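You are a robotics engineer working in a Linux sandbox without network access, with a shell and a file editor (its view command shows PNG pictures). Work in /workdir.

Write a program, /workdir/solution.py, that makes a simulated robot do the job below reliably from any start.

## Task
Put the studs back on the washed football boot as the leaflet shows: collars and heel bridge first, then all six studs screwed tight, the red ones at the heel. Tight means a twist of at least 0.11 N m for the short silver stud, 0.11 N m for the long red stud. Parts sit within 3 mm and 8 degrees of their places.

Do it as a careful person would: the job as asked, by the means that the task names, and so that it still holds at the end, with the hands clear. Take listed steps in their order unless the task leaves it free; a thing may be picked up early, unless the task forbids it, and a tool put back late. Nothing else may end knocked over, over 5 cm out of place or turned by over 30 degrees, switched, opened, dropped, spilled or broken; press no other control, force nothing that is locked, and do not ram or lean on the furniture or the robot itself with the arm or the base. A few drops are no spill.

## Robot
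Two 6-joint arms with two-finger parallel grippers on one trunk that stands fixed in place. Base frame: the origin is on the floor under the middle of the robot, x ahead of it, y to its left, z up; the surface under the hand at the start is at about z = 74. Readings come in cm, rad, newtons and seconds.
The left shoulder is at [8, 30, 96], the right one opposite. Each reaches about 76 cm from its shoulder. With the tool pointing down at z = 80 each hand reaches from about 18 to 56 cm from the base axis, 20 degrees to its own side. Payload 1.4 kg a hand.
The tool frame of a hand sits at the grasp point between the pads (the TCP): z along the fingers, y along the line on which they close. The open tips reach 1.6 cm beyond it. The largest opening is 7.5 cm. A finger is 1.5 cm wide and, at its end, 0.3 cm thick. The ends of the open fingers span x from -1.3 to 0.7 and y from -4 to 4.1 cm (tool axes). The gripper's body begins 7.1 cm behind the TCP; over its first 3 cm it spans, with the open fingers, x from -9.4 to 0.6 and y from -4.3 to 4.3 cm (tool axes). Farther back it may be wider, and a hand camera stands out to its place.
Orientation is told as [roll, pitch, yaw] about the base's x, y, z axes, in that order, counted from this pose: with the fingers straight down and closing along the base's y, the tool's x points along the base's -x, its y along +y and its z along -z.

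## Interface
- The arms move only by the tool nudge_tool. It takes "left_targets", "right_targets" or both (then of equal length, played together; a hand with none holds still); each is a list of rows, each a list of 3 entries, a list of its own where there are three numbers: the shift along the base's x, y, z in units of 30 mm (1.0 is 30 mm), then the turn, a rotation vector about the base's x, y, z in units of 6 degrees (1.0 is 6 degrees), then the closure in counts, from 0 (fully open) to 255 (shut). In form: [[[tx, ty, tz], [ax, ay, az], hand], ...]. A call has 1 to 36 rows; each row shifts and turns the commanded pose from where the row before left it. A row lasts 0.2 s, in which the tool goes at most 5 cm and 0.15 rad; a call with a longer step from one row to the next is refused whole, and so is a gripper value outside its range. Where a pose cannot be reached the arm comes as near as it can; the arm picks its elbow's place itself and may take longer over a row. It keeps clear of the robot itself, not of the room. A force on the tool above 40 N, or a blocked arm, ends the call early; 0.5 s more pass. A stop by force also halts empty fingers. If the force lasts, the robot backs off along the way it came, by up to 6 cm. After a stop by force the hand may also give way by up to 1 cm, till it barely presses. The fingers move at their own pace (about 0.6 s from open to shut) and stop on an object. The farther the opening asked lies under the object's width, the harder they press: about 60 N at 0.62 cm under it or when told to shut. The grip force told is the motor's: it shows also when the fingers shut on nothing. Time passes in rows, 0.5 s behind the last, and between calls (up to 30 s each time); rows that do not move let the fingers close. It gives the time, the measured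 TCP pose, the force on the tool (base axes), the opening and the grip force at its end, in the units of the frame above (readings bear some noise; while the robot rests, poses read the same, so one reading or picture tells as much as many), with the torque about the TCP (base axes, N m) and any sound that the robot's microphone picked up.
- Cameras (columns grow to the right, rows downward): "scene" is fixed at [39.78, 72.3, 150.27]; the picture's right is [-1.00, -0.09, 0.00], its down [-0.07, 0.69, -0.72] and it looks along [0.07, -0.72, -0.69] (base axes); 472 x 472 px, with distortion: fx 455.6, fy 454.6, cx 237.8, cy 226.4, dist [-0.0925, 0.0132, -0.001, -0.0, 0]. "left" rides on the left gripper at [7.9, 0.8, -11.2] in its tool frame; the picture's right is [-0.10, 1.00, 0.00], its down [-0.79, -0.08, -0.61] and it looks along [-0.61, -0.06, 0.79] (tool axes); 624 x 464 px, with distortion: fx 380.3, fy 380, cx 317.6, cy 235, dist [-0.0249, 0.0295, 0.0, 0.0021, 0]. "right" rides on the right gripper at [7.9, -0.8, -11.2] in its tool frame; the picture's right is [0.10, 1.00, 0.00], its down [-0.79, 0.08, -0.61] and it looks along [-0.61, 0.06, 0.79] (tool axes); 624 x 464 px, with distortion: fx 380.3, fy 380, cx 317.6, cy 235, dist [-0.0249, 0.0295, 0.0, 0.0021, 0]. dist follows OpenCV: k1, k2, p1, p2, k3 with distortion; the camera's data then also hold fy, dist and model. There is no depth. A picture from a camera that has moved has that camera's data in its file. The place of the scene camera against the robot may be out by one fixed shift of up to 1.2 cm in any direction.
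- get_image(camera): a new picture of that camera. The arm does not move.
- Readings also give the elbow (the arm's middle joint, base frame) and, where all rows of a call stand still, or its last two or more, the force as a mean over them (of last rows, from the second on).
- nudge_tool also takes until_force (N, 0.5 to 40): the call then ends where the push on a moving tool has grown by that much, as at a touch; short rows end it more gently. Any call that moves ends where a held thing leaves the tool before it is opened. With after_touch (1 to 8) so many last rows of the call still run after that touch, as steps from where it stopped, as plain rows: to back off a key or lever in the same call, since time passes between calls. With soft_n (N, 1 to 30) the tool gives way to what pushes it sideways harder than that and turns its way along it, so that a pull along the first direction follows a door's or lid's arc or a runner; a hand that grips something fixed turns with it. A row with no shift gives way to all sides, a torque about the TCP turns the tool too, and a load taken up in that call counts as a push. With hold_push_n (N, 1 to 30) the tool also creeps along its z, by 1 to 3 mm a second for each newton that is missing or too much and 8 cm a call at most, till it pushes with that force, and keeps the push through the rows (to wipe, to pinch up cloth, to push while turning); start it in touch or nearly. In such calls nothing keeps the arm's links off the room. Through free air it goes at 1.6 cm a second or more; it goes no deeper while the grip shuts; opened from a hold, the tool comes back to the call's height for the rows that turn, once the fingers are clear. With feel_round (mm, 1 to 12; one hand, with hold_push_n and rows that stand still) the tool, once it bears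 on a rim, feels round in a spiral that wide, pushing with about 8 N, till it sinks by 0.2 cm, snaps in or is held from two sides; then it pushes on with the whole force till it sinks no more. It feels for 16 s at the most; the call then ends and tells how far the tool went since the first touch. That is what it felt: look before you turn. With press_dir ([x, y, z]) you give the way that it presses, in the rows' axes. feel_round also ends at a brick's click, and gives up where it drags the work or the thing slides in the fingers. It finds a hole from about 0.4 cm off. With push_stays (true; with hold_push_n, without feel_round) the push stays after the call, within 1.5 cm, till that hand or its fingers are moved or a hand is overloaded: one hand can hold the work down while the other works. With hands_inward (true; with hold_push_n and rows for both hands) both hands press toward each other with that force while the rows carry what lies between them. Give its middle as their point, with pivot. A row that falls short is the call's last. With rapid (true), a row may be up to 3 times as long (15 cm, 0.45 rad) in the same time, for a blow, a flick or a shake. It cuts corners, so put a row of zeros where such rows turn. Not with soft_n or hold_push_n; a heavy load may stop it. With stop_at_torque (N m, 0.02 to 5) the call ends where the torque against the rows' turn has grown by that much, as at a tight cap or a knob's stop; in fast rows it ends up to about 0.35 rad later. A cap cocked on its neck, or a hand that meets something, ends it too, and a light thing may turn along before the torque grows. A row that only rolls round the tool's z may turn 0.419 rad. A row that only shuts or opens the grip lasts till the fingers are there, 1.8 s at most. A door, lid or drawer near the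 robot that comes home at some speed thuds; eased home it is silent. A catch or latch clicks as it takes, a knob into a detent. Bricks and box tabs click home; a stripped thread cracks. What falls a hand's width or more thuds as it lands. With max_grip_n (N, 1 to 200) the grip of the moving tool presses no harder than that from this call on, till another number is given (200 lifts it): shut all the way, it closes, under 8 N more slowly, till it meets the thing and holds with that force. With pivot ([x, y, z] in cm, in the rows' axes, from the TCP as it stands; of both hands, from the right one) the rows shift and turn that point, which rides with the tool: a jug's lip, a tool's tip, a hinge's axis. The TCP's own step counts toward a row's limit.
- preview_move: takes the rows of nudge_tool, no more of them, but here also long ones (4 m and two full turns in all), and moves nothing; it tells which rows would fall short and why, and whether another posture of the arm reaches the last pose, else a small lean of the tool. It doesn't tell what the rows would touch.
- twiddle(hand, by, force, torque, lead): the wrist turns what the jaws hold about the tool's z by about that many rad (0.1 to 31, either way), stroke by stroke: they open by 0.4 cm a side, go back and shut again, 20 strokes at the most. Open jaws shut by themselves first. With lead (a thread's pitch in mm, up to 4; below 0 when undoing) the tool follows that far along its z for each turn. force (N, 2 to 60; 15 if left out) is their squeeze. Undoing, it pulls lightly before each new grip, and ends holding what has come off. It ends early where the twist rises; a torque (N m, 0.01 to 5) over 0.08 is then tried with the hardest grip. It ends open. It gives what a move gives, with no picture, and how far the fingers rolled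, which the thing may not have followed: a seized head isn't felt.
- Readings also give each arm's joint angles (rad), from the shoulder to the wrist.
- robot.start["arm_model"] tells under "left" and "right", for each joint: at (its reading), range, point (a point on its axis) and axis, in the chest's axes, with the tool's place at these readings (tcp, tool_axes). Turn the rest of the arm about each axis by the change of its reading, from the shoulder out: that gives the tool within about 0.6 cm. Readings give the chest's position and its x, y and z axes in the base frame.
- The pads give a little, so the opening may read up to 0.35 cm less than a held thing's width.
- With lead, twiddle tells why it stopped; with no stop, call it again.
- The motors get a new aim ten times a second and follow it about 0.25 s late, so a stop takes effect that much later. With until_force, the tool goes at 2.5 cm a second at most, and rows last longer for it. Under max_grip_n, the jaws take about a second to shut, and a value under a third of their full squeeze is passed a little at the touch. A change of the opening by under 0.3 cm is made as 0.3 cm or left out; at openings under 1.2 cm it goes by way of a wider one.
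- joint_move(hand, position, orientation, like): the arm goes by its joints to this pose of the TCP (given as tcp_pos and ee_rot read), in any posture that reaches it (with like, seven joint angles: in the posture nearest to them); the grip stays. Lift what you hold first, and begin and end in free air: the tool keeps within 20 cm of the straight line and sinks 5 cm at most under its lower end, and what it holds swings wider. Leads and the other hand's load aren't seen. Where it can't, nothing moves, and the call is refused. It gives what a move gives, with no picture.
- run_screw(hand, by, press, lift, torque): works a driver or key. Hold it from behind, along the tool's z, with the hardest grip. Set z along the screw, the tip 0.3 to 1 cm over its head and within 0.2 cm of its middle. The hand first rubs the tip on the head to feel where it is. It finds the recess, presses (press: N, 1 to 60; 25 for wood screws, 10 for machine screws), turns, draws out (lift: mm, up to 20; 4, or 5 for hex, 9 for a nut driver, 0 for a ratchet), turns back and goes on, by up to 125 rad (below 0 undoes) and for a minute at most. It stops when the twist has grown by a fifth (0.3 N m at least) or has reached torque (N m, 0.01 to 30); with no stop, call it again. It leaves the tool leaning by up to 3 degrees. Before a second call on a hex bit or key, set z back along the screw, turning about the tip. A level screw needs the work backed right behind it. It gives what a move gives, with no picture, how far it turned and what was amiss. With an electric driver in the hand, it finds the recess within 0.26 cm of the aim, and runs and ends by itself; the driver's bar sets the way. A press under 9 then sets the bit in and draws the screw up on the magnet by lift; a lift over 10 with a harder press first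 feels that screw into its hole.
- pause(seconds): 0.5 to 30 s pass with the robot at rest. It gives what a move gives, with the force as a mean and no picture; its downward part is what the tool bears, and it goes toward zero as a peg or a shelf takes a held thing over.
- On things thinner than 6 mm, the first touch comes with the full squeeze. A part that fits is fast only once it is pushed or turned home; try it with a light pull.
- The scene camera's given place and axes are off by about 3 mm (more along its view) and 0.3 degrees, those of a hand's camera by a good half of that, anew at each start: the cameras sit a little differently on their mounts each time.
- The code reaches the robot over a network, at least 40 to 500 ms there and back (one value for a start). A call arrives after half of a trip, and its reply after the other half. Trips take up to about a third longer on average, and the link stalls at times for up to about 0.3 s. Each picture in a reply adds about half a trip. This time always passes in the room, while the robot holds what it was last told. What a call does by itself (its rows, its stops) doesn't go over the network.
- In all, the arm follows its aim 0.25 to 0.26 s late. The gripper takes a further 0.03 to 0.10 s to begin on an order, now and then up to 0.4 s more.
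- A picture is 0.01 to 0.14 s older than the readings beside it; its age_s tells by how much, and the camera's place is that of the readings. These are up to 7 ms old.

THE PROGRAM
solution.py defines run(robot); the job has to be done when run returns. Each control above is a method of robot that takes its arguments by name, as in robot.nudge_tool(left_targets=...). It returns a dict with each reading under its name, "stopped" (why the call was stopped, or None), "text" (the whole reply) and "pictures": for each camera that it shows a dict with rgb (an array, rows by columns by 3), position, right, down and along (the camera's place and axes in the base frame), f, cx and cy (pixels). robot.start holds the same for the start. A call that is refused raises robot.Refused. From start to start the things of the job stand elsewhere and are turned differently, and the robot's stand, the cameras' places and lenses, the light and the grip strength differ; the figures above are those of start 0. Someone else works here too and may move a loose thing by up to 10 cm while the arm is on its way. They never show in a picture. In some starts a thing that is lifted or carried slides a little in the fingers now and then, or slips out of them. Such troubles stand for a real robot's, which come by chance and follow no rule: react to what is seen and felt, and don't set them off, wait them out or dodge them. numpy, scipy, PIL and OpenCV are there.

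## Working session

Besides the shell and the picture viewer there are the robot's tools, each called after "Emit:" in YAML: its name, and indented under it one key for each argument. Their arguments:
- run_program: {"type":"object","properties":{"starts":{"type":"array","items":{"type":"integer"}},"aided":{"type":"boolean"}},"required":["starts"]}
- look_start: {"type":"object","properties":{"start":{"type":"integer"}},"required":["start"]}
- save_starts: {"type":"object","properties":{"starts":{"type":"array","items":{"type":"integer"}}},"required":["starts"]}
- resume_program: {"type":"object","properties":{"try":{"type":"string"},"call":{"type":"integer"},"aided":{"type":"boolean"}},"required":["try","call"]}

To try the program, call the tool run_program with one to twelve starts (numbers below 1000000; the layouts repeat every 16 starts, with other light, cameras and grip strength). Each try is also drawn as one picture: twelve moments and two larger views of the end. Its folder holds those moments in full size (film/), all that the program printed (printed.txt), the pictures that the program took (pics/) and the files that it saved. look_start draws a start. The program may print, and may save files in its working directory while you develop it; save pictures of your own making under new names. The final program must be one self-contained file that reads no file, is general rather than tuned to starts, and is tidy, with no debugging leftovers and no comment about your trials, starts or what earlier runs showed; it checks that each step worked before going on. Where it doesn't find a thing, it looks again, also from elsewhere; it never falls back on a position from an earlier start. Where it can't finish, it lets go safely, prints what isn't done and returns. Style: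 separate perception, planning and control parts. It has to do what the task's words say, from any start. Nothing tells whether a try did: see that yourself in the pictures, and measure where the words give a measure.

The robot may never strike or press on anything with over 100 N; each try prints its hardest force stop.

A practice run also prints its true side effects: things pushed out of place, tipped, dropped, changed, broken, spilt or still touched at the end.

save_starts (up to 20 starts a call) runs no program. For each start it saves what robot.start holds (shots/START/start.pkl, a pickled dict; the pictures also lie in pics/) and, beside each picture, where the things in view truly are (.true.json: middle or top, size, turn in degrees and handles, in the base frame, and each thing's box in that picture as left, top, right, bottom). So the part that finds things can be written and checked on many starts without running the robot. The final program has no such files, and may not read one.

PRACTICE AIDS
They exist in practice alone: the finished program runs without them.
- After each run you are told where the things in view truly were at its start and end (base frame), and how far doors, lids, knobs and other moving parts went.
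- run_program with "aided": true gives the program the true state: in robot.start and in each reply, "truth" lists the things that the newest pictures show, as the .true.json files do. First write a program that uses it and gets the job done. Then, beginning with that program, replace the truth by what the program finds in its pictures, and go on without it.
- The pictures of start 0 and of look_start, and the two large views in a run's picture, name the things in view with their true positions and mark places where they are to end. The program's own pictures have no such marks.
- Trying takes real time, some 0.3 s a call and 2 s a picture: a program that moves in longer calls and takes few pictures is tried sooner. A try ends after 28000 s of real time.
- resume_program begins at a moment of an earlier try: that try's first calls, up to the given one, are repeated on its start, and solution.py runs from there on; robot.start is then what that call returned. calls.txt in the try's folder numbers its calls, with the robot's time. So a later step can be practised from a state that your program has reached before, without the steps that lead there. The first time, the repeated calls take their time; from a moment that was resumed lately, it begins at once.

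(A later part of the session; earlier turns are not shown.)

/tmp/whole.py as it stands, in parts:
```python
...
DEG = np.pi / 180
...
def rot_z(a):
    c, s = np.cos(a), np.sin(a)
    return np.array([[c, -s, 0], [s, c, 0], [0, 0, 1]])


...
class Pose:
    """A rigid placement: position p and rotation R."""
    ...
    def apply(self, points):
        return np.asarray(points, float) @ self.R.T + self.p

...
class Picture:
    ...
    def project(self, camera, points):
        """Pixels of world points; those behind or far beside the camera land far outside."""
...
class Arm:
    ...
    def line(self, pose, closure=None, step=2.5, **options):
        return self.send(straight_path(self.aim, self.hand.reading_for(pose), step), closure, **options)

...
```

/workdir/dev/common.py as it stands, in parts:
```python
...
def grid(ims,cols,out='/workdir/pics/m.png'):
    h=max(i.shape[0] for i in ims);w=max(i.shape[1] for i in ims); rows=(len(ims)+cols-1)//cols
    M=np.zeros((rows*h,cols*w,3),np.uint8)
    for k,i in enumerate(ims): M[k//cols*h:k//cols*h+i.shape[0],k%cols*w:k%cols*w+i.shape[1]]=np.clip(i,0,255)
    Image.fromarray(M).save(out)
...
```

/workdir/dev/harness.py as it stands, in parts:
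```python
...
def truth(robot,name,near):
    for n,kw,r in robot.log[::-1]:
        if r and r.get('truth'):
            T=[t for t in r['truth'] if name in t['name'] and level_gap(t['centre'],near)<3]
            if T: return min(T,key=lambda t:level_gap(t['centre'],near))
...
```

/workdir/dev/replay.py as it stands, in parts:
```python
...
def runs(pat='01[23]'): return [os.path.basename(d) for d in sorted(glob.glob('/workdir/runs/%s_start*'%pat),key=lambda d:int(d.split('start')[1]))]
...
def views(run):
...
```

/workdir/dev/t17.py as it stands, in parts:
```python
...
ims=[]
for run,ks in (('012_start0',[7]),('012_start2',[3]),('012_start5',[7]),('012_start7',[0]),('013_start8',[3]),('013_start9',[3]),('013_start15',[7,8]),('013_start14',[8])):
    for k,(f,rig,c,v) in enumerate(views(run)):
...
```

```bash
cd /workdir; cat dev/build.sh dev/harness.py dev/replay.py dev/common.py dev/x2.py dev/x6.py
```

```text
#!/bin/bash
cd /workdir; cat src/[a-y]_*.py dev/harness.py "dev/$1" > solution.py; python -c "import ast;ast.parse(open('/workdir/solution.py').read())"

# ---- development harness (not part of the final program) ----
import pickle as _pickle, traceback as _tb, sys as _sys, os as _os, time as _time
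np.set_printoptions(precision=2, suppress=True, linewidth=200)
class Log:
    def __init__(s, robot):
        s.robot=robot; s.start=robot.start; s.Refused=robot.Refused; s.n=0; s.last=robot.start
        s.log=[('start',{},s.strip(robot.start))]
    def strip(s,r):
        r=dict(r); r['pictures']={c:{k:v for k,v in p.items() if k!='rgb'} for c,p in (r.get('pictures') or {}).items()}; return r
    def __getattr__(s,name):
        f=getattr(s.robot,name)
        def call(**kw):
            r=f(**kw); s.log.append((name,kw,s.strip(r))); s.n+=1
            if 'left_tcp_pos' in r: s.last=r
            return r
        return call
    def note(s,name,**kw): s.log.append((name,kw,None))
    def save(s): _pickle.dump(s.log,open('log.pkl','wb'))
def show(arm,tag=''):
    h=arm.hand; r=arm.rig.robot; e=arm.aim.twist_to(h.reading)
    print(r.n,tag,arm.side[0],'p',h.pose.p,'lag',e[:3],np.degrees(e[3:]),'F',h.force,'T',h.torque,'w',h.width,h.grip_force,r.last['stopped'] or '')
def goj(arm,pose,closure=None,**kw):
    q=arm.model.solve(arm.hand.reading_for(pose))
    assert arm.model.margin(q)>0,('unreachable',pose.p,q)
    return arm.send(joint_path(arm.model,arm.model.solve(arm.aim),q),closure,**kw)
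def gol(arm,pose,closure=None,step=2.5,**kw):
    return arm.send(straight_path(arm.aim,arm.hand.reading_for(pose),step),closure,**kw)
def azim(arm,p): return bearing(np.array(p)-arm.model.base)
def run(robot):
    robot=Log(robot)
    try: main(robot)
    except Exception: _tb.print_exc(file=_sys.stdout)
    finally: robot.save()
def grasp_pose(point,yaw,tilt):
    R=tool_rotation(yaw,tilt); return Pose(np.array(point,float)-.12*heading(yaw)-R@TIP,R)
def see(arm,*things,tag=''):
    v=arm.look(); a=[arm.hand.pose.local(t.pose.p) for t in things]; sh=v.fit(*things)
    print(arm.rig.robot.n,tag,'see',np.round(list(sh.values()),2),'jump',[arm.hand.pose.local(t.pose.p)-b for t,b in zip(things,a)]); return v
def truth(robot,name,near):
    for n,kw,r in robot.log[::-1]:
        if r and r.get('truth'):
            T=[t for t in r['truth'] if name in t['name'] and level_gap(t['centre'],near)<3]
            if T: return min(T,key=lambda t:level_gap(t['centre'],near))
class _Pick(_pickle.Pickler):
    def persistent_id(s,o):
        if isinstance(o,Log): return 'robot'
        if isinstance(o,type) and globals().get(o.__name__) is o: return 'g:'+o.__name__
        return _NAMES.get(id(o))
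class _Unpick(_pickle.Unpickler):
    def persistent_load(s,k): return s.robot if k=='robot' else _OBJS[k] if k in _OBJS else globals()[k[2:]]
_OBJS={'o:'+k:v for k,v in list(globals().items()) if isinstance(v,Shape)}; _OBJS.update({'a:'+k:v for k,v in ARMS.items()}); _NAMES={id(v):k for k,v in _OBJS.items()}
def checkpoint(robot,state,tag=''):
    with open('ck_%d.pkl'%robot.n,'wb') as f: _Pick(f).dump(state)
    print('CHECKPOINT',robot.n,tag)
def restore(robot,run,n):
    import glob
    with open(glob.glob('/workdir/runs/%s*/ck_%d.pkl'%(run,n))[0],'rb') as f:
        u=_Unpick(f); u.robot=robot; robot.n=n; return u.load()
from common import *
def runs(pat='01[23]'): return [os.path.basename(d) for d in sorted(glob.glob('/workdir/runs/%s_start*'%pat),key=lambda d:int(d.split('start')[1]))]
class Fake:
    def __init__(s,run):
        d=glob.glob('/workdir/runs/'+run)[0]; s.log=pickle.load(open(d+'/log.pkl','rb')); s.start=dict(s.log[0][2])
        s.start['pictures']={c:withrgb(dict(p,file=d+'/pics/000_%s.png'%c)) for c,p in s.start['pictures'].items()}
        s.pics=iter(runpics(run)); s.truth={}
        for n,kw,r in s.log:
            for t in (r or {}).get('truth') or []: s.truth[(t['name'],round(t['centre'][0]),round(t['centre'][1]))]=t
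    def get_image(s,camera):
        c,p,l,n=next(s.pics); assert c==camera; return {'pictures':{c:withrgb(p)}}
def views(run):
    f=Fake(run); rig=Rig(f); sc=Picture(f.start['pictures']['scene']); cam=Thing(rig.belief,sc.told,[.7]*3+[.005]*3)
    yield f,rig,'scene',View(sc,cam,[])
    for A in rig.arms.values():
        A.gripper.parts=gripper_parts(7.5); v=View(Picture(f.start['pictures'][A.side]),A.camera,[A.gripper]); v.fit(A.gripper); yield f,rig,A.side,v
    for n,kw,r in f.log[1:]:
        if r and 'left_tcp_pos' in r: rig.absorb(r)
        if n=='get_image':
            c=kw['camera']
            yield f,rig,c,(View(Picture(f.get_image(c)['pictures'][c]),cam,[]) if c=='scene' else rig.arms[c].look())
def wire(im,v,pose,piece,col):
    h=cv2.convexHull(np.rint(v.picture.project(v.camera.pose,pose.apply(piece))*8).astype(np.int32)); cv2.polylines(im,[h],True,col,1,cv2.LINE_AA,3)
import sys,pickle,glob,time,json,os
from PIL import Image
import numpy as np
np.set_printoptions(precision=2,suppress=True,linewidth=170)
SRC='\n'.join(open(f).read() for f in sorted(glob.glob('/workdir/src/[a-y]_*.py')))
open('/tmp/whole.py','w').write(SRC)
exec(compile(SRC,'/tmp/whole.py','exec'))
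def reading_pose(r,side):
    a=r[side+'_ee_rot']; return Pose(r[side+'_tcp_pos'],rot_z(a[2])@rot_y(a[1])@rot_x(a[0])@TOOL_DOWN)
def start(st): return pickle.load(open(f'/workdir/shots/{st}/start.pkl','rb'))
def logpics(run):
    log=pickle.load(open(glob.glob(f'/workdir/runs/{run}*/log.pkl')[0],'rb')); out=[]; last=None;n=-1
    for name,kw,r in log:
        if r is not None: n+=1
        if r and 'left_tcp_pos' in r: last=r
        if name=='get_image': out.append((kw['camera'],r['pictures'][kw['camera']],last,n))
    return out
def grid(ims,cols,out='/workdir/pics/m.png'):
    h=max(i.shape[0] for i in ims);w=max(i.shape[1] for i in ims); rows=(len(ims)+cols-1)//cols
    M=np.zeros((rows*h,cols*w,3),np.uint8)
    for k,i in enumerate(ims): M[k//cols*h:k//cols*h+i.shape[0],k%cols*w:k%cols*w+i.shape[1]]=np.clip(i,0,255)
    Image.fromarray(M).save(out)
def zoom(rgb,c,half,z,marks=(),flip=True,text=None):
    u0=np.round(c).astype(int)-half
    im=cv2.getRectSubPix(np.ascontiguousarray(rgb),(2*half,2*half),tuple(map(float,u0+half-.5)))
    im=cv2.resize(im,None,fx=z,fy=z,interpolation=cv2.INTER_CUBIC)
    for U,col in marks:
        for u in np.reshape(U,(-1,2)):
            if np.abs(u).max()<5000: cv2.circle(im,tuple(np.round((u-u0+.5)*z-.5).astype(int)),1,col,-1)
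    im=np.ascontiguousarray(im[::-1,::-1] if flip else im)
    if text: cv2.putText(im,text,(2,12),cv2.FONT_HERSHEY_SIMPLEX,.45,(0,255,255),1)
    return im
def plot(series,w=300,h=260,title=''):
    im=np.full((h,w,3),255,np.uint8); S=[(np.arange(len(s[0])),s[0]) if len(s)==1 else s for s in series]
    X=np.concatenate([s[0] for s in S]);Y=np.concatenate([s[1] for s in S]); x0,x1,y0,y1=X.min(),X.max()+1e-9,Y.min(),Y.max()+1e-9
    f=lambda x,y:(int(35+(x-x0)/(x1-x0)*(w-45)),int(h-20-(y-y0)/(y1-y0)*(h-40)))
    for v in np.linspace(y0,y1,5): cv2.line(im,f(x0,v),f(x1,v),(220,220,220)); cv2.putText(im,'%.3g'%v,(0,f(x0,v)[1]),0,.33,(0,0,0))
    for v in np.linspace(x0,x1,5): cv2.line(im,f(v,y0),f(v,y1),(220,220,220)); cv2.putText(im,'%.3g'%v,(f(v,y0)[0]-10,h-5),0,.33,(0,0,0))
    for (x,y),c in zip(S,[(220,0,0),(0,150,0),(0,0,255),(200,150,0),(180,0,200),(0,170,200)]*3):
        p=np.array([f(a,b) for a,b in zip(x,y)]); cv2.polylines(im,[p],False,c,1,cv2.LINE_AA)
        for u in p: cv2.circle(im,tuple(u),2,c,-1)
    cv2.putText(im,title,(40,12),0,.4,(0,0,0)); return im
def loadlog(run):
    d=glob.glob(f'/workdir/runs/{run}*')[0]; return d,pickle.load(open(d+'/log.pkl','rb'))
def runpics(run):
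    d,log=loadlog(run); files=sorted(glob.glob(d+'/pics/*.png'),key=lambda f:int(os.path.basename(f).split('_')[0])); files=[f for f in files if not os.path.basename(f).startswith('000')]
    out=[];n=-1;k=0
    for name,kw,r in log:
        if r is not None: n+=1
        if r and 'left_tcp_pos' in r: last=r
        if name=='get_image':
            out.append((kw['camera'],dict(r['pictures'][kw['camera']],file=files[k]),last,n)); k+=1
    return out
def withrgb(p): return dict(p,rgb=np.array(Image.open(p['file']).convert('RGB')))
def main(robot):
    rig=Rig(robot); B=rig.belief; L,R=rig.arms['left'],rig.arms['right']
    for A in (L,R):
        A.gripper.parts=gripper_parts(7.5); View(Picture(robot.start['pictures'][A.side]),A.camera,[A.gripper]).fit(A.gripper)
    boot=Thing(B,Pose([49.9,11.5,89.9]),[1,1,.3,0,0,.03],[(BOSS,Pose(p)) for p in SOCKETS])
    L.shift([0,0,9]); goj(L,Pose([42,25,101],tool_rotation(-10*DEG,20*DEG)),closure_for(4))
    for p,y,t in (([48,4,99],0,25),([50.5,2,96],30,40),([50.5,2,96],-30,40)):
        goj(L,Pose(p,tool_rotation(azim(L,p)+y*DEG,t*DEG))); see(L,boot)
    goj(L,Pose([42,28,98],tool_rotation(0,20*DEG)))
    c=np.array([43.8,31,74]); tilt=30*DEG
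    collar=Thing(B,Pose(c),[.5,.5,0,0,0,0],[(COLLAR,Pose())])
    goj(L,grasp_pose(c+[-2,0,6],0,10*DEG)); see(L,collar)
    print(truth(robot,'collar',c))
    goj(L,grasp_pose(collar.pose.p+[0,0,1.8],0,tilt)); see(L,collar)
    g=lambda h: grasp_pose(collar.pose.p+[0,0,h],0,tilt)
    L.line(g(.5)); print(L.settle(g(.2))); show(L); see(L,collar); print(L.settle(g(.12))); show(L,'miss %s'%(g(.12).p-L.hand.pose.p))
    L.send([L.aim]*3,255,max_grip_n=15); show(L); collar.hand_to(L.hand); collar.loosen([.1,.1,.1,.03,.03,.03]); print(collar.local.p)
    see(L,collar); L.shift([0,0,5]); see(L,collar); print(collar.local.p, np.degrees(rot_log(collar.pose.R)))
    goj(L,Pose([42,28,97],tool_rotation(0,tilt))); see(L,collar)
    seat=lambda: boot.pose.apply(SOCKETS[3]); yaw=azim(L,seat())
    def over(h): return Pose(seat()+[0,0,h],rot_z(yaw))@collar.local.inverse()
    goj(L,over(4)); see(L,boot,collar); L.line(over(1.2)); see(L,boot,collar)
    print(L.settle(over(.9))); see(L,boot,collar); show(L,'off %s'%(collar.pose.p-seat()))
    print(L.settle(over(.9))); see(L,boot,collar); show(L,'off %s'%(collar.pose.p-seat()))
    checkpoint(robot,(rig,boot,collar))
    for k in range(6):
        L.shift([0,0,-.25]); show(L,'off %s'%(collar.pose.p-seat()))
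    see(L,boot,collar); show(L,'off %s'%(collar.pose.p-seat()))
    collar.hand_to(None); L.send([L.aim]*3,closure_for(3.2)); L.shift([0,0,3]); collar.loosen([.1]*3+[.03]*3); see(L,boot,collar); print(collar.pose.p-seat(),truth(robot,'collar',seat()))
    goj(L,Pose([35,35,100],tool_rotation(10*DEG,tilt)))
    block=Thing(B,Pose([44.6,-24.1,74],rot_z(22*DEG)),[.3,.3,0,0,0,.03],[(BLOCK,Pose())])
    R.send([R.aim],closure_for(3)); see(R,block)
    goj(R,Pose([42,-26,84],tool_rotation(0,10*DEG))); see(R,block)
    hole=lambda: block.pose.apply(BLOCK_HOLES[1]); print(hole(),truth(robot,'silver',hole()))
    yaw=9*DEG; tilt=40*DEG
    g=lambda h: grasp_pose(hole()+[0,0,h],yaw,tilt)
    goj(R,g(3)); see(R,block); R.line(g(.6)); print(R.settle(g(.25))); see(R,block); print(R.settle(g(.15))); show(R,'miss %s'%(g(.15).p-R.hand.pose.p))
    checkpoint(robot,(rig,boot,collar,block))
    R.send([R.aim]*3,255,max_grip_n=15); show(R); see(R,block)
    stud=Thing(B,Pose(hole(),rot_z(yaw)),[.03]*3+[.01]*3); stud.hand_to(R.hand); print(stud.local.p)
    R.shift([0,0,3],step=.5); show(R); see(R,block); print(truth(robot,'silver',hole()))
    goj(R,Pose([40,-22,97],tool_rotation(20*DEG,tilt))); R.look()
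    yaw=azim(R,seat())+55*DEG
    def over(h,dy=0): return Pose(seat()+[0,0,1+h],rot_z(yaw+dy))@stud.local.inverse()
    goj(R,over(5,-55*DEG)); see(R,boot,collar); goj(R,over(3)); see(R,boot,collar); R.line(over(1.8)); print(R.settle(over(1.5))); see(R,boot,collar)
    print(R.settle(over(1.5))); see(R,boot,collar); show(R,'off %s'%(stud.pose.p-seat())); print(stud.pose.p,truth(robot,'silver',seat()),truth(robot,'collar',seat()))
    checkpoint(robot,(rig,boot,collar,block,stud))
    for k in range(6):
        R.shift([0,0,-.25]); show(R,'off %s'%(stud.pose.p-seat()))
    see(R,boot,collar); show(R,'off %s'%(stud.pose.p-seat())); print(truth(robot,'silver',seat()),truth(robot,'collar',seat()))
    checkpoint(robot,(rig,boot,collar,block,stud))
def main(robot):
    rig=Rig(robot)
    for A in rig.arms.values():
        A.gripper.parts=gripper_parts(7.5); View(Picture(robot.start['pictures'][A.side]),A.camera,[A.gripper]).fit(A.gripper)
        A.shift([0,0,9],closure=closure_for(2))
    for A,s in ((rig.arms['left'],1),(rig.arms['right'],-1)):
        at=lambda a,r=26,z=102,t=4: Pose(A.model.base*[1,1,0]+r*heading(s*a*DEG)+z*UP,tool_rotation(s*a*DEG,t*DEG))
        for a in (-50,-15,20,55):
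            goj(A,at(a)); A.look()
        goj(A,at(55,20,100,4))
    robot.get_image(camera='scene')
```

```bash
cd /workdir; cat dev/x4.py dev/x5.py dev/t14.py; ls runs/012_start1 runs/012_start1/pics; cat shots/1/pics/000_scene.true.json | head -c 3000
```

```text
def main(robot):
    rig,boot,collar,block,stud=restore(robot,'008',76); R=rig.arms['right']
    seat=lambda: boot.pose.apply(SOCKETS[3]); tilt=40*DEG; az=azim(R,seat())
    def T(tag):
        t=truth(robot,'silver',seat()); c=truth(robot,'collar',seat())
        show(R,'%s %s y%s t%s col %s tip %s'%(tag,t['centre'],t['yaw'],t['tilt'],c['yaw'],R.hand.pose.apply(TIP)+.12*heading(bearing(-R.hand.pose.R[:,0]))-seat()))
        txt=robot.last['text'].split('\n'); ex=[l for l in txt if not l.startswith(('left','right_','chest','time','right joints'))]
        if ex: print('   ',ex)
    def arc(a,b,h,closure,step=7,**kw):
        n=int(np.ceil(abs(b-a)/step)); hs=np.linspace(*h,n+1)
        return R.send([R.hand.reading_for(grasp_pose(seat()+[0,0,hs[k]],az+(a+(b-a)*k/n)*DEG,tilt)) for k in range(1,n+1)],closure,**kw)
    T('start')
    for a in range(55,-65,-20): arc(a,a-20,(1.3,1.3),255); T('turn')
    h=1.65
    for s in range(18):
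        R.send([R.aim],closure_for(2.4)); T('open')
        arc(-65,55,(h+.3,h+.3),closure_for(2.4)); T('back')
        if s%4==0: see(R,boot,collar)
        R.settle(grasp_pose(seat()+[0,0,h],az+55*DEG,tilt),level=.15,height=.15); T('set')
        R.send([R.aim],255,max_grip_n=15); T('grip')
        checkpoint(robot,(rig,boot,collar,block,stud))
        arc(55,-5,(h,h),255); T('half')
        arc(-5,-65,(h,h),255); T('TURN %d'%s)
        h=max(h-.025,1.25)
def main(robot):
    rig,boot,collar,block,stud=restore(robot,'010',204); R=rig.arms['right']
    seat=lambda: boot.pose.apply(SOCKETS[3]); tilt=40*DEG; az=azim(R,seat())
    def T(tag):
        t=truth(robot,'silver',seat()); h=R.hand; e=R.aim.twist_to(h.reading)
        print(robot.n,tag,'stud',t['yaw'],'tool %.1f'%(bearing(-h.pose.R[:,0])/DEG),'lagz %.2f'%(e[5]/DEG),'T',h.torque,'F',h.force,'Taxis %.3f'%(h.torque[2]+np.cross(h.pose.p-seat(),h.force)[2]/100),'w',h.width,h.grip_force)
        txt=robot.last['text'].split('\n'); ex=[l for l in txt if not l.startswith(('left','right_','chest','time','right joints'))]
        if ex: print('   ',ex)
    def arc(a,b,h,closure,step=7,**kw):
        n=int(np.ceil(abs(b-a)/step)); hs=np.linspace(*h,n+1)
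        return R.send([R.hand.reading_for(grasp_pose(seat()+[0,0,hs[k]],az+(a+(b-a)*k/n)*DEG,tilt)) for k in range(1,n+1)],closure,**kw)
    h=1.25
    for a in range(55,-35,-3): arc(a,a-3,(h,h),255); T('15N')
    for f in (25,200):
        R.send([R.aim],closure_for(2.4)); arc(-35,40,(h+.3,h+.3),closure_for(2.4))
        R.settle(grasp_pose(seat()+[0,0,h],az+40*DEG,tilt),level=.15,height=.15)
        R.send([R.aim],255,max_grip_n=f); T('grip')
        for a in range(40,-35,-3): arc(a,a-3,(h,h),255); T('%dN'%f)
    R.send([R.aim],closure_for(2.4)); R.shift([0,0,2]); R.look()
from replay import *
N={'collar':'collar','bridge':'bridge','red stud':'red','silver stud':'silver'}
for run in runs(*sys.argv[1:]):
    boot=None; out=[]; V=[]
    for k,(f,rig,c,v) in enumerate(views(run)):
        r=find_sockets(v)
        if r:
            if boot is None: boot=Thing(rig.belief,r[0],[5,5,.3,0,0,.2],[(BOSS,Pose(p)) for p in SOCKETS]+[(BOOT,Pose())])
            d=boot.pose.twist_to(r[0]); v.tie(boot,SOCKETS[r[1]]+BOSS.middle,r[2]); sh=v.fit(boot)
            out.append('%d%s:%d(%.1f,%.1f,%.0f)[%d]'%(k,c[0],len(r[1]),d[0],d[1],d[5]/DEG,sum(x>.6 for x in sh.values())))
        class Fz:
            def __init__(s,t): s.pose=t.pose; s.belief=t.belief; s.S=t.solids()
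            def solids(s): return s.S
        V.append((k,c,View(v.picture,Fz(v.camera),[Fz(x) for x in v.covers])))
    print(run[4:],boot and (boot.pose.p,round(bearing(boot.pose.R[:,0])/DEG,1)),' '.join(out))
    if not boot: continue
    t=time.time(); L=[(find_leaflet(v,boot),k,c) for k,c,v in V]; t=time.time()-t
    print('   leaflet %.2f'%t,' '.join('%d%s:%.2f(%.0f,%.0f,%.0f)'%(k,c[0],s,*p.apply([9.65,0,0])[:2],bearing(p.R[:,0])/DEG-90) for (s,p),k,c in L if s>.3),[(t['centre'],t['yaw']) for t in f.truth.values() if t['name']=='leaflet'])
    leaf=Thing(rig.belief,max(L,key=lambda l:l[0][0])[0][1],[1,1,0,0,0,.03],[(LEAFLET,Pose())]); plat=Thing(rig.belief,Pose(),[0]*6,[(PLATFORM,Pose())])
    mid=boot.pose.apply(BOOT_MIDDLE); tb=[t for t in f.truth.values() if 'block' in t['name']][0]
    Bk=[(find_block(v,mid,42,[boot,leaf,plat]),k,c) for k,c,v in V]
    print('   block',' '.join('%d%s:(%.1f,%.1f,%.0f)'%(k,c[0],*(p.p-tb['centre'])[:2],wrap(bearing(p.R[:,0])/DEG-90-tb['yaw'],180)) for p,k,c in Bk if p))
    block=Thing(rig.belief,[p for p,k,c in Bk if p][-1],[1,1,0,0,0,.1],[(Shape(None,box((-7,7),(-5,5),(0,3.5))),Pose())])
    T=[t for t in f.truth.values() if t['centre'][2]<74.9]; got={id(t):[] for t in T}; bad=[]
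    t0=time.time()
    for k,c,v in V:
        for s in find_parts(v,mid,54,[boot,leaf,plat,block]):
            m=[t for t in T if N[s.kind] in t['name'] and level_gap(t['centre'],s.place)<5]
            if m: t=min(m,key=lambda t:level_gap(t['centre'],s.place)); got[id(t)].append('%d:%.1f'%(k,level_gap(t['centre'],s.place)))
            else: bad.append('%d%s %s %.0f,%.0f'%(k,c[0],s.kind,*s.place[:2]))
    print('   parts %.2f'%(time.time()-t0),' | '.join(t['name'].split()[-1][:3]+' '+' '.join(got[id(t)]) for t in T)); print('   BAD',bad)
runs/012_start1:
calls.txt
film
film.png
log.pkl
pics
printed.txt
solution.py

runs/012_start1/pics:
000_left.json
000_left.png
000_right.json
000_right.png
000_scene.json
000_scene.png
005_left.json
005_left.png
007_left.json
007_left.png
009_left.json
009_left.png
012_left.json
012_left.png
015_right.json
015_right.png
018_right.json
018_right.png
020_right.json
020_right.png
022_right.json
022_right.png
025_scene.json
025_scene.png
{"time_s": 0.0, "things": [{"name": "yellow stud collar", "centre": [34.6, 35.1, 74.5], "size": [2.1, 2.1, 1.0], "yaw": 16.0, "tilt": 0, "foot_top_z": [74.0, 75.0], "box": [134, 312, 143, 322]}, {"name": "yellow stud collar", "centre": [38.7, 49.1, 74.5], "size": [2.1, 2.1, 1.0], "yaw": -49.0, "tilt": 0, "foot_top_z": [74.0, 75.0], "box": [62, 319, 73, 330]}, {"name": "yellow stud collar", "centre": [53.6, 34.7, 74.5], "size": [2.1, 2.1, 1.0], "yaw": -128.0, "tilt": 0, "foot_top_z": [74.0, 75.0], "box": [117, 267, 125, 275]}, {"name": "yellow stud collar", "centre": [54.5, 27.7, 74.5], "size": [2.1, 2.1, 1.0], "yaw": -51.0, "tilt": 0, "foot_top_z": [74.0, 75.0], "box": [144, 259, 152, 267]}, {"name": "white heel bridge", "centre": [77.0, 37.6, 74.5], "size": [2.1, 6.1, 1.0], "yaw": -70.0, "tilt": 0, "foot_top_z":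 [74.0, 75.0], "box": [88, 227, 102, 238]}, {"name": "short silver stud", "centre": [50.0, -5.5, 74.7], "size": [1.6, 1.4, 2.3], "yaw": 152.0, "tilt": 90, "foot_top_z": [74.0, 75.4], "box": [265, 239, 273, 244]}, {"name": "short silver stud", "centre": [40.9, -18.1, 76.0], "size": [1.6, 1.4, 2.3], "yaw": -62.0, "tilt": 0, "foot_top_z": [74.9, 77.2], "box": [323, 238, 328, 243]}, {"name": "short silver stud", "centre": [44.4, -12.7, 76.0], "size": [1.6, 1.4, 2.3], "yaw": -45.0, "tilt": 0, "foot_top_z": [74.9, 77.2], "box": [299, 236, 305, 243]}, {"name": "short silver stud", "centre": [45.3, -17.2, 76.0], "size": [1.6, 1.4, 2.3], "yaw": -28.0, "tilt": 0, "foot_top_z": [74.9, 77.2], "box": [310, 232, 317, 237]}, {"name": "long red stud", "centre": [48.8, -11.9, 76.3], "size": [1.6, 1.4, 2.8], "yaw": -11.0, "tilt": 0, "foot_top_z": [74.9, 77.7], "box": [288, 228, 293, 235]}, {"name": "long red stud", "centre": [49.7, -16.4, 76.3], "size": [1.6, 1.4, 2.8], "yaw": 6.0, "tilt": 0, "foot_top_z": [74.9, 77.7], "box": [300, 224, 305, 231]}, {"name": "stud block", "centre": [44.8, -15.0, 75.0], "size": [8.4, 13.0, 2.0], "yaw": -79.0, "tilt": 0, "foot_top_z": [74.0, 76.0], "box": [281, 226, 335, 260]}]}
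```

View /workdir/start0/pics/000_scene.png

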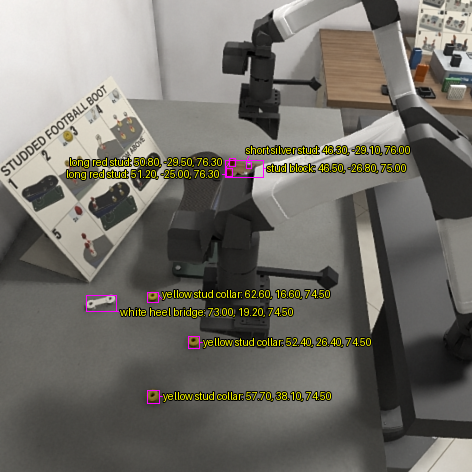

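```bash
cd /workdir; cat > /tmp/m.py <<'E'
import sys; sys.path.insert(0,'/workdir/dev')
from replay import *
ims=[]
for run in runs():
    f=sorted(glob.glob('/workdir/runs/%s/pics/*_scene.png'%run))[-1]
    im=np.array(Image.open(f).convert('RGB')); im=cv2.resize(im,(400,400),interpolation=cv2.INTER_AREA); cv2.putText(im,run[9:],(4,16),0,.6,(255,255,0),2); ims.append(im)
grid(ims,4)
E
python /tmp/m.py
```

```text
(no output)
```

View /workdir/pics/m.png

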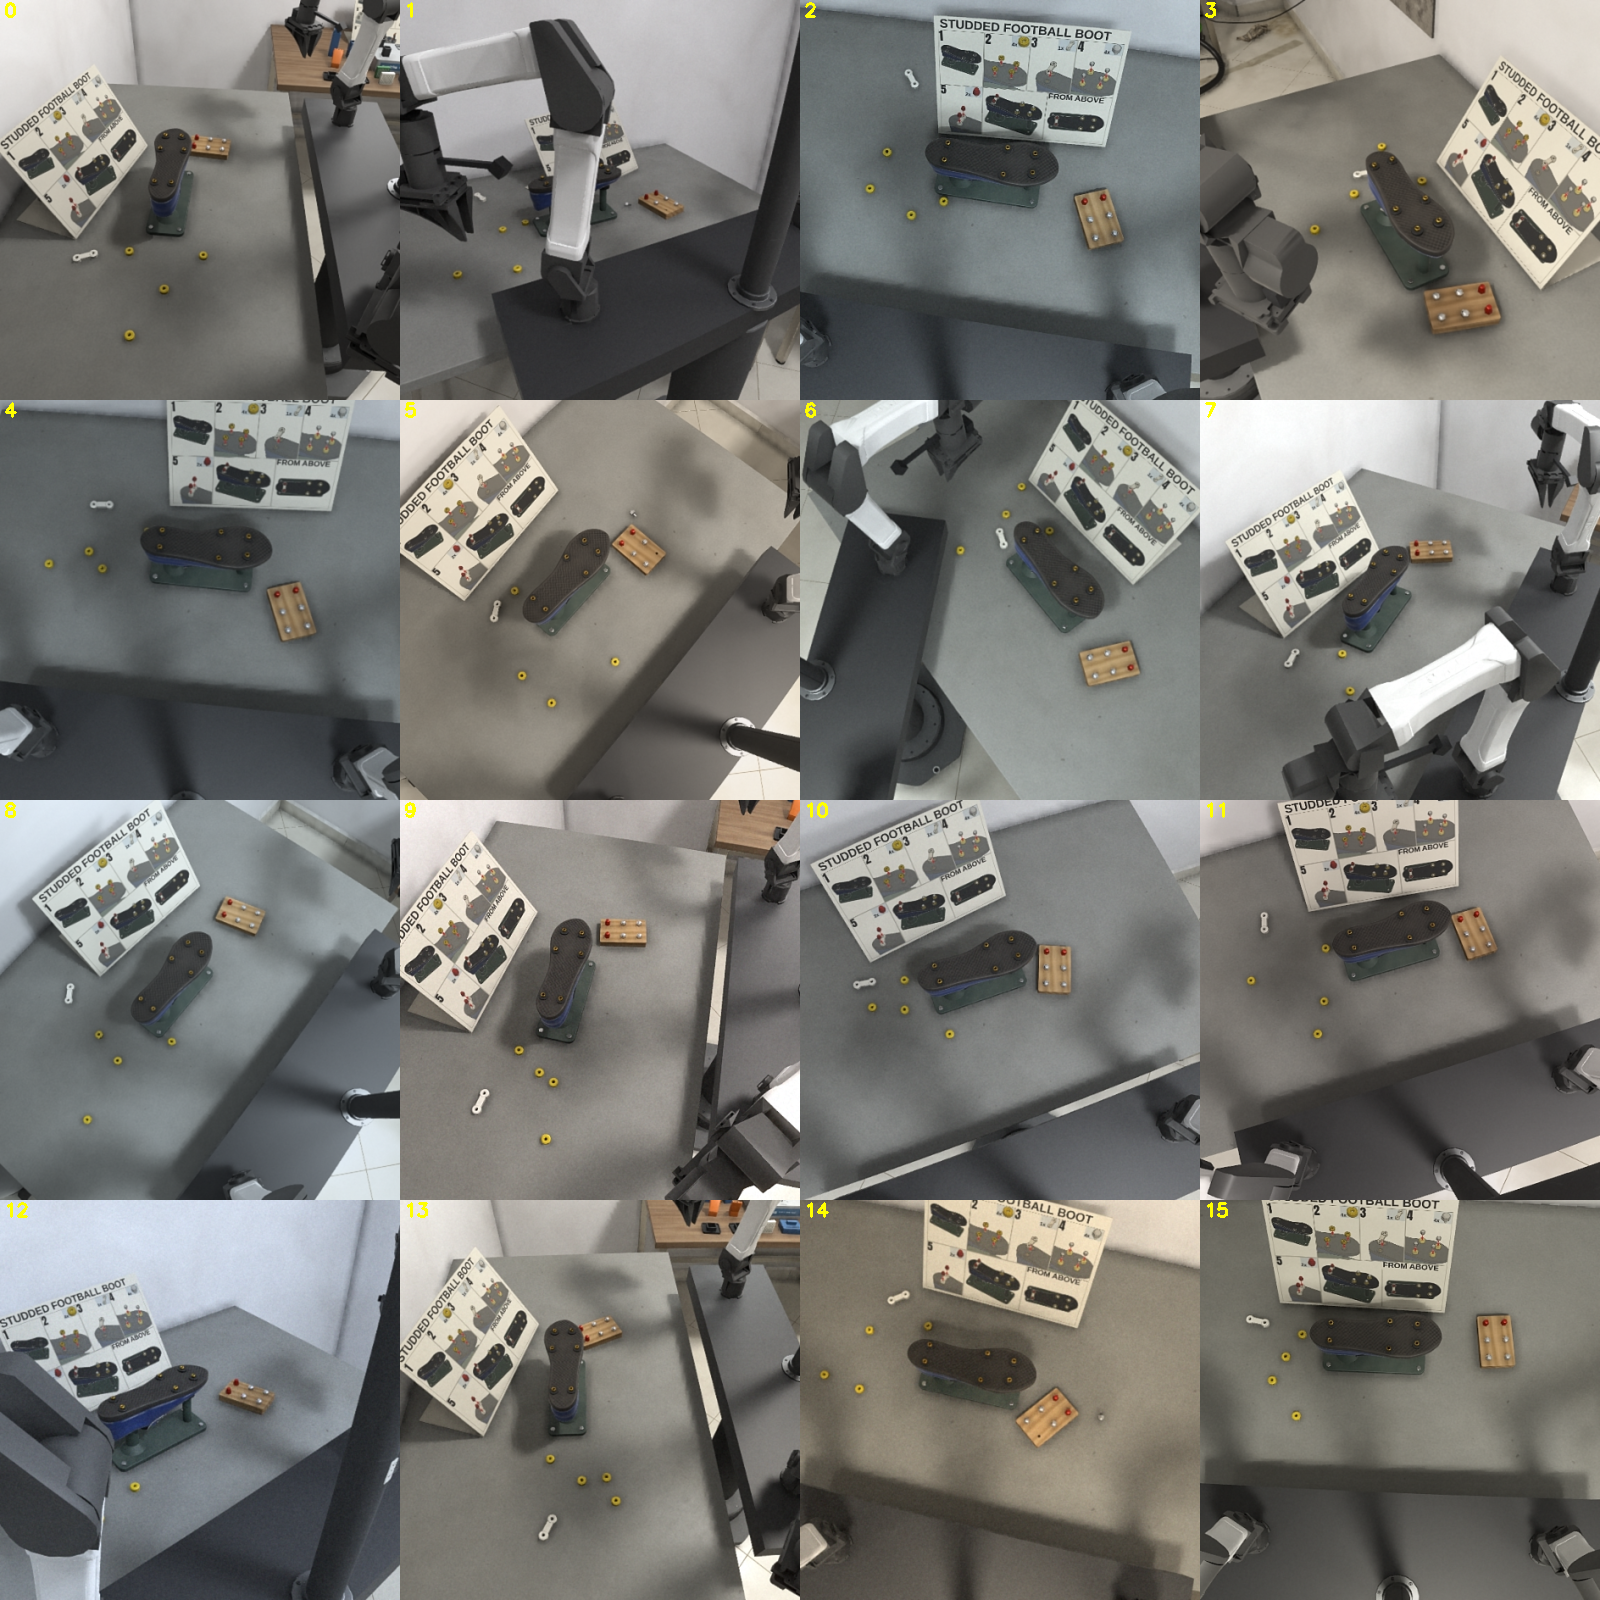

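```bash
cd /workdir; cat > /tmp/m.py <<'E'
import sys; sys.path.insert(0,'/workdir/dev')
from replay import *
ims=[]
for run in ['012_start2','013_start15','013_start8','013_start10']:
    V=list(views(run)); f,rig,c,v=V[-1]
    t=[t for t in f.truth.values() if t['name']=='leaflet'][0]; print(t)
    P=Pose([*t['centre'][:2],74],rot_z((t['yaw']+90)*DEG))@Pose([-9.65,0,0])
    y,s=np.meshgrid(np.arange(23,-23,-1/16),np.arange(31.5,-2,-1/16))
    pts=np.c_[s.ravel()*12.5/29.3,y.ravel(),s.ravel()*26.5/29.3]
    px=v.picture.project(v.camera.pose,P.apply(pts)).reshape(*y.shape,2).astype(np.float32)
    im=np.clip(cv2.remap(v.picture.rgb,px,None,cv2.INTER_CUBIC),0,255).astype(np.uint8)
    for k in range(-20,21,5): u=int((23-k)*16); cv2.line(im,(u,0),(u,600),(255,0,0),1); cv2.putText(im,str(k),(u+2,10),0,.4,(255,0,0))
    for k in range(0,31,5): u=int((31.5-k)*16); cv2.line(im,(0,u),(800,u),(255,0,0),1); cv2.putText(im,str(k),(2,u-2),0,.4,(255,0,0))
    ims.append(im)
grid(ims,2)
E
python /tmp/m.py
```

```text
{'name': 'leaflet', 'centre': [72.0, -2.7, 87.3], 'size': [42.0, 19.3, 26.5], 'yaw': -86.0, 'tilt': 0, 'foot_top_z': [74.0, 100.5]}
{'name': 'leaflet', 'centre': [71.6, 11.6, 87.3], 'size': [42.0, 19.3, 26.5], 'yaw': -91.0, 'tilt': 0, 'foot_top_z': [74.0, 100.5]}
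{'name': 'leaflet', 'centre': [78.1, -9.7, 87.3], 'size': [42.0, 19.3, 26.5], 'yaw': -95.0, 'tilt': 0, 'foot_top_z': [74.0, 100.5]}Traceback (most recent call last):
  File "/tmp/m.py", line 6, in <module>
    t=[t for t in f.truth.values() if t['name']=='leaflet'][0]; print(t)
      ~~~~~~~~~~~~~~~~~~~~~~~~~~~~~~~~~~~~~~~~~~~~~~~~~~~~~^^^
IndexError: list index out of range
```

View /workdir/pics/m.png

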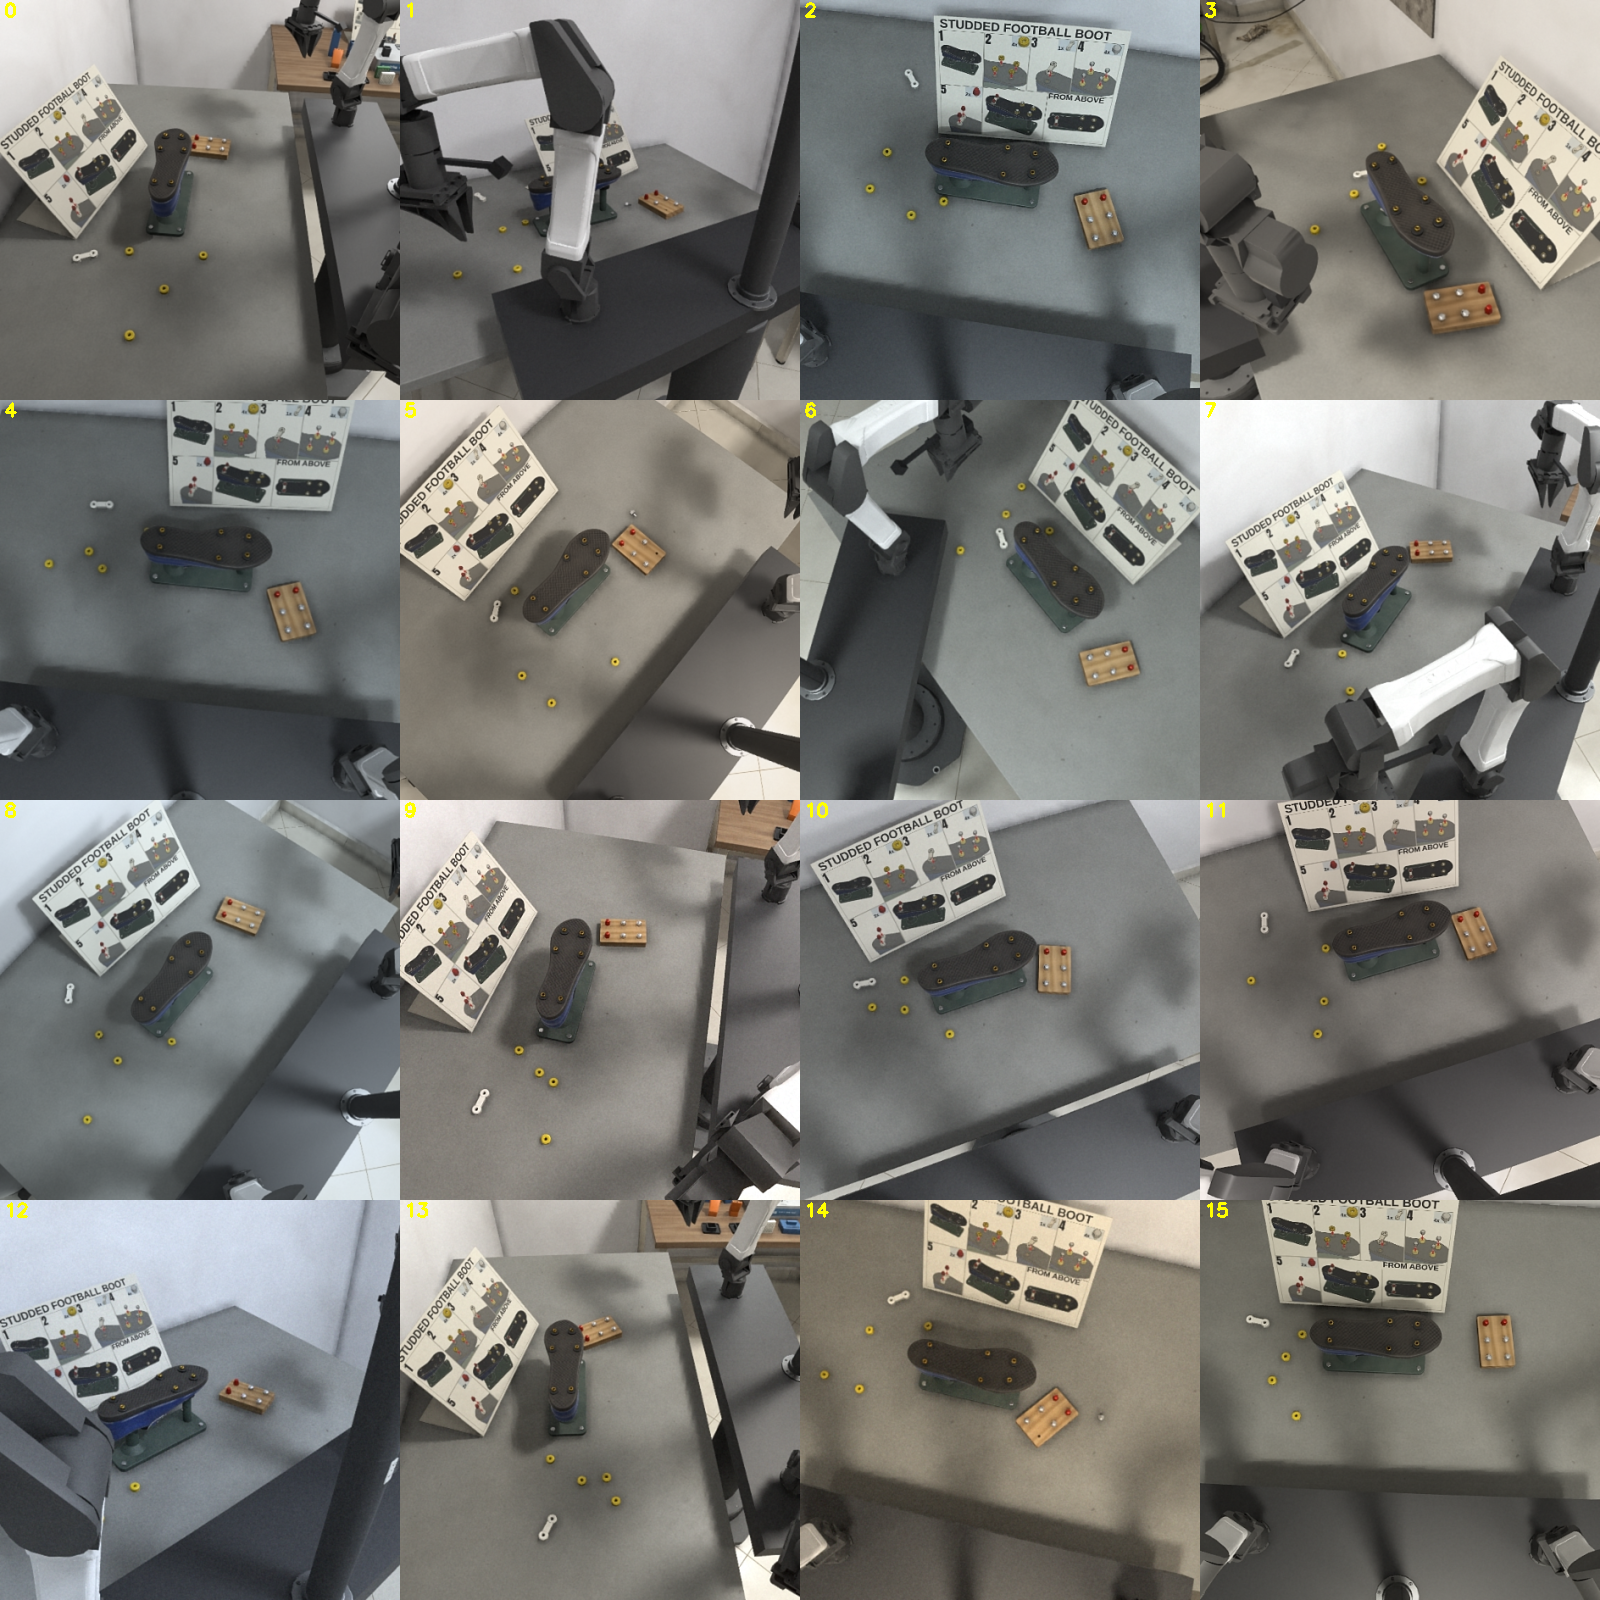

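```bash
cd /workdir; sed -i "s/,'013_start10'\]/,'012_start7']/" /tmp/m.py; python /tmp/m.py && cp pics/m.png pics/leaf_rect.png
```

```text
{'name': 'leaflet', 'centre': [72.0, -2.7, 87.3], 'size': [42.0, 19.3, 26.5], 'yaw': -86.0, 'tilt': 0, 'foot_top_z': [74.0, 100.5]}
{'name': 'leaflet', 'centre': [71.6, 11.6, 87.3], 'size': [42.0, 19.3, 26.5], 'yaw': -91.0, 'tilt': 0, 'foot_top_z': [74.0, 100.5]}
{'name': 'leaflet', 'centre': [78.1, -9.7, 87.3], 'size': [42.0, 19.3, 26.5], 'yaw': -95.0, 'tilt': 0, 'foot_top_z': [74.0, 100.5]}
{'name': 'leaflet', 'centre': [74.2, -10.6, 87.3], 'size': [42.0, 19.3, 26.5], 'yaw': -100.0, 'tilt': 0, 'foot_top_z': [74.0, 100.5]}
```

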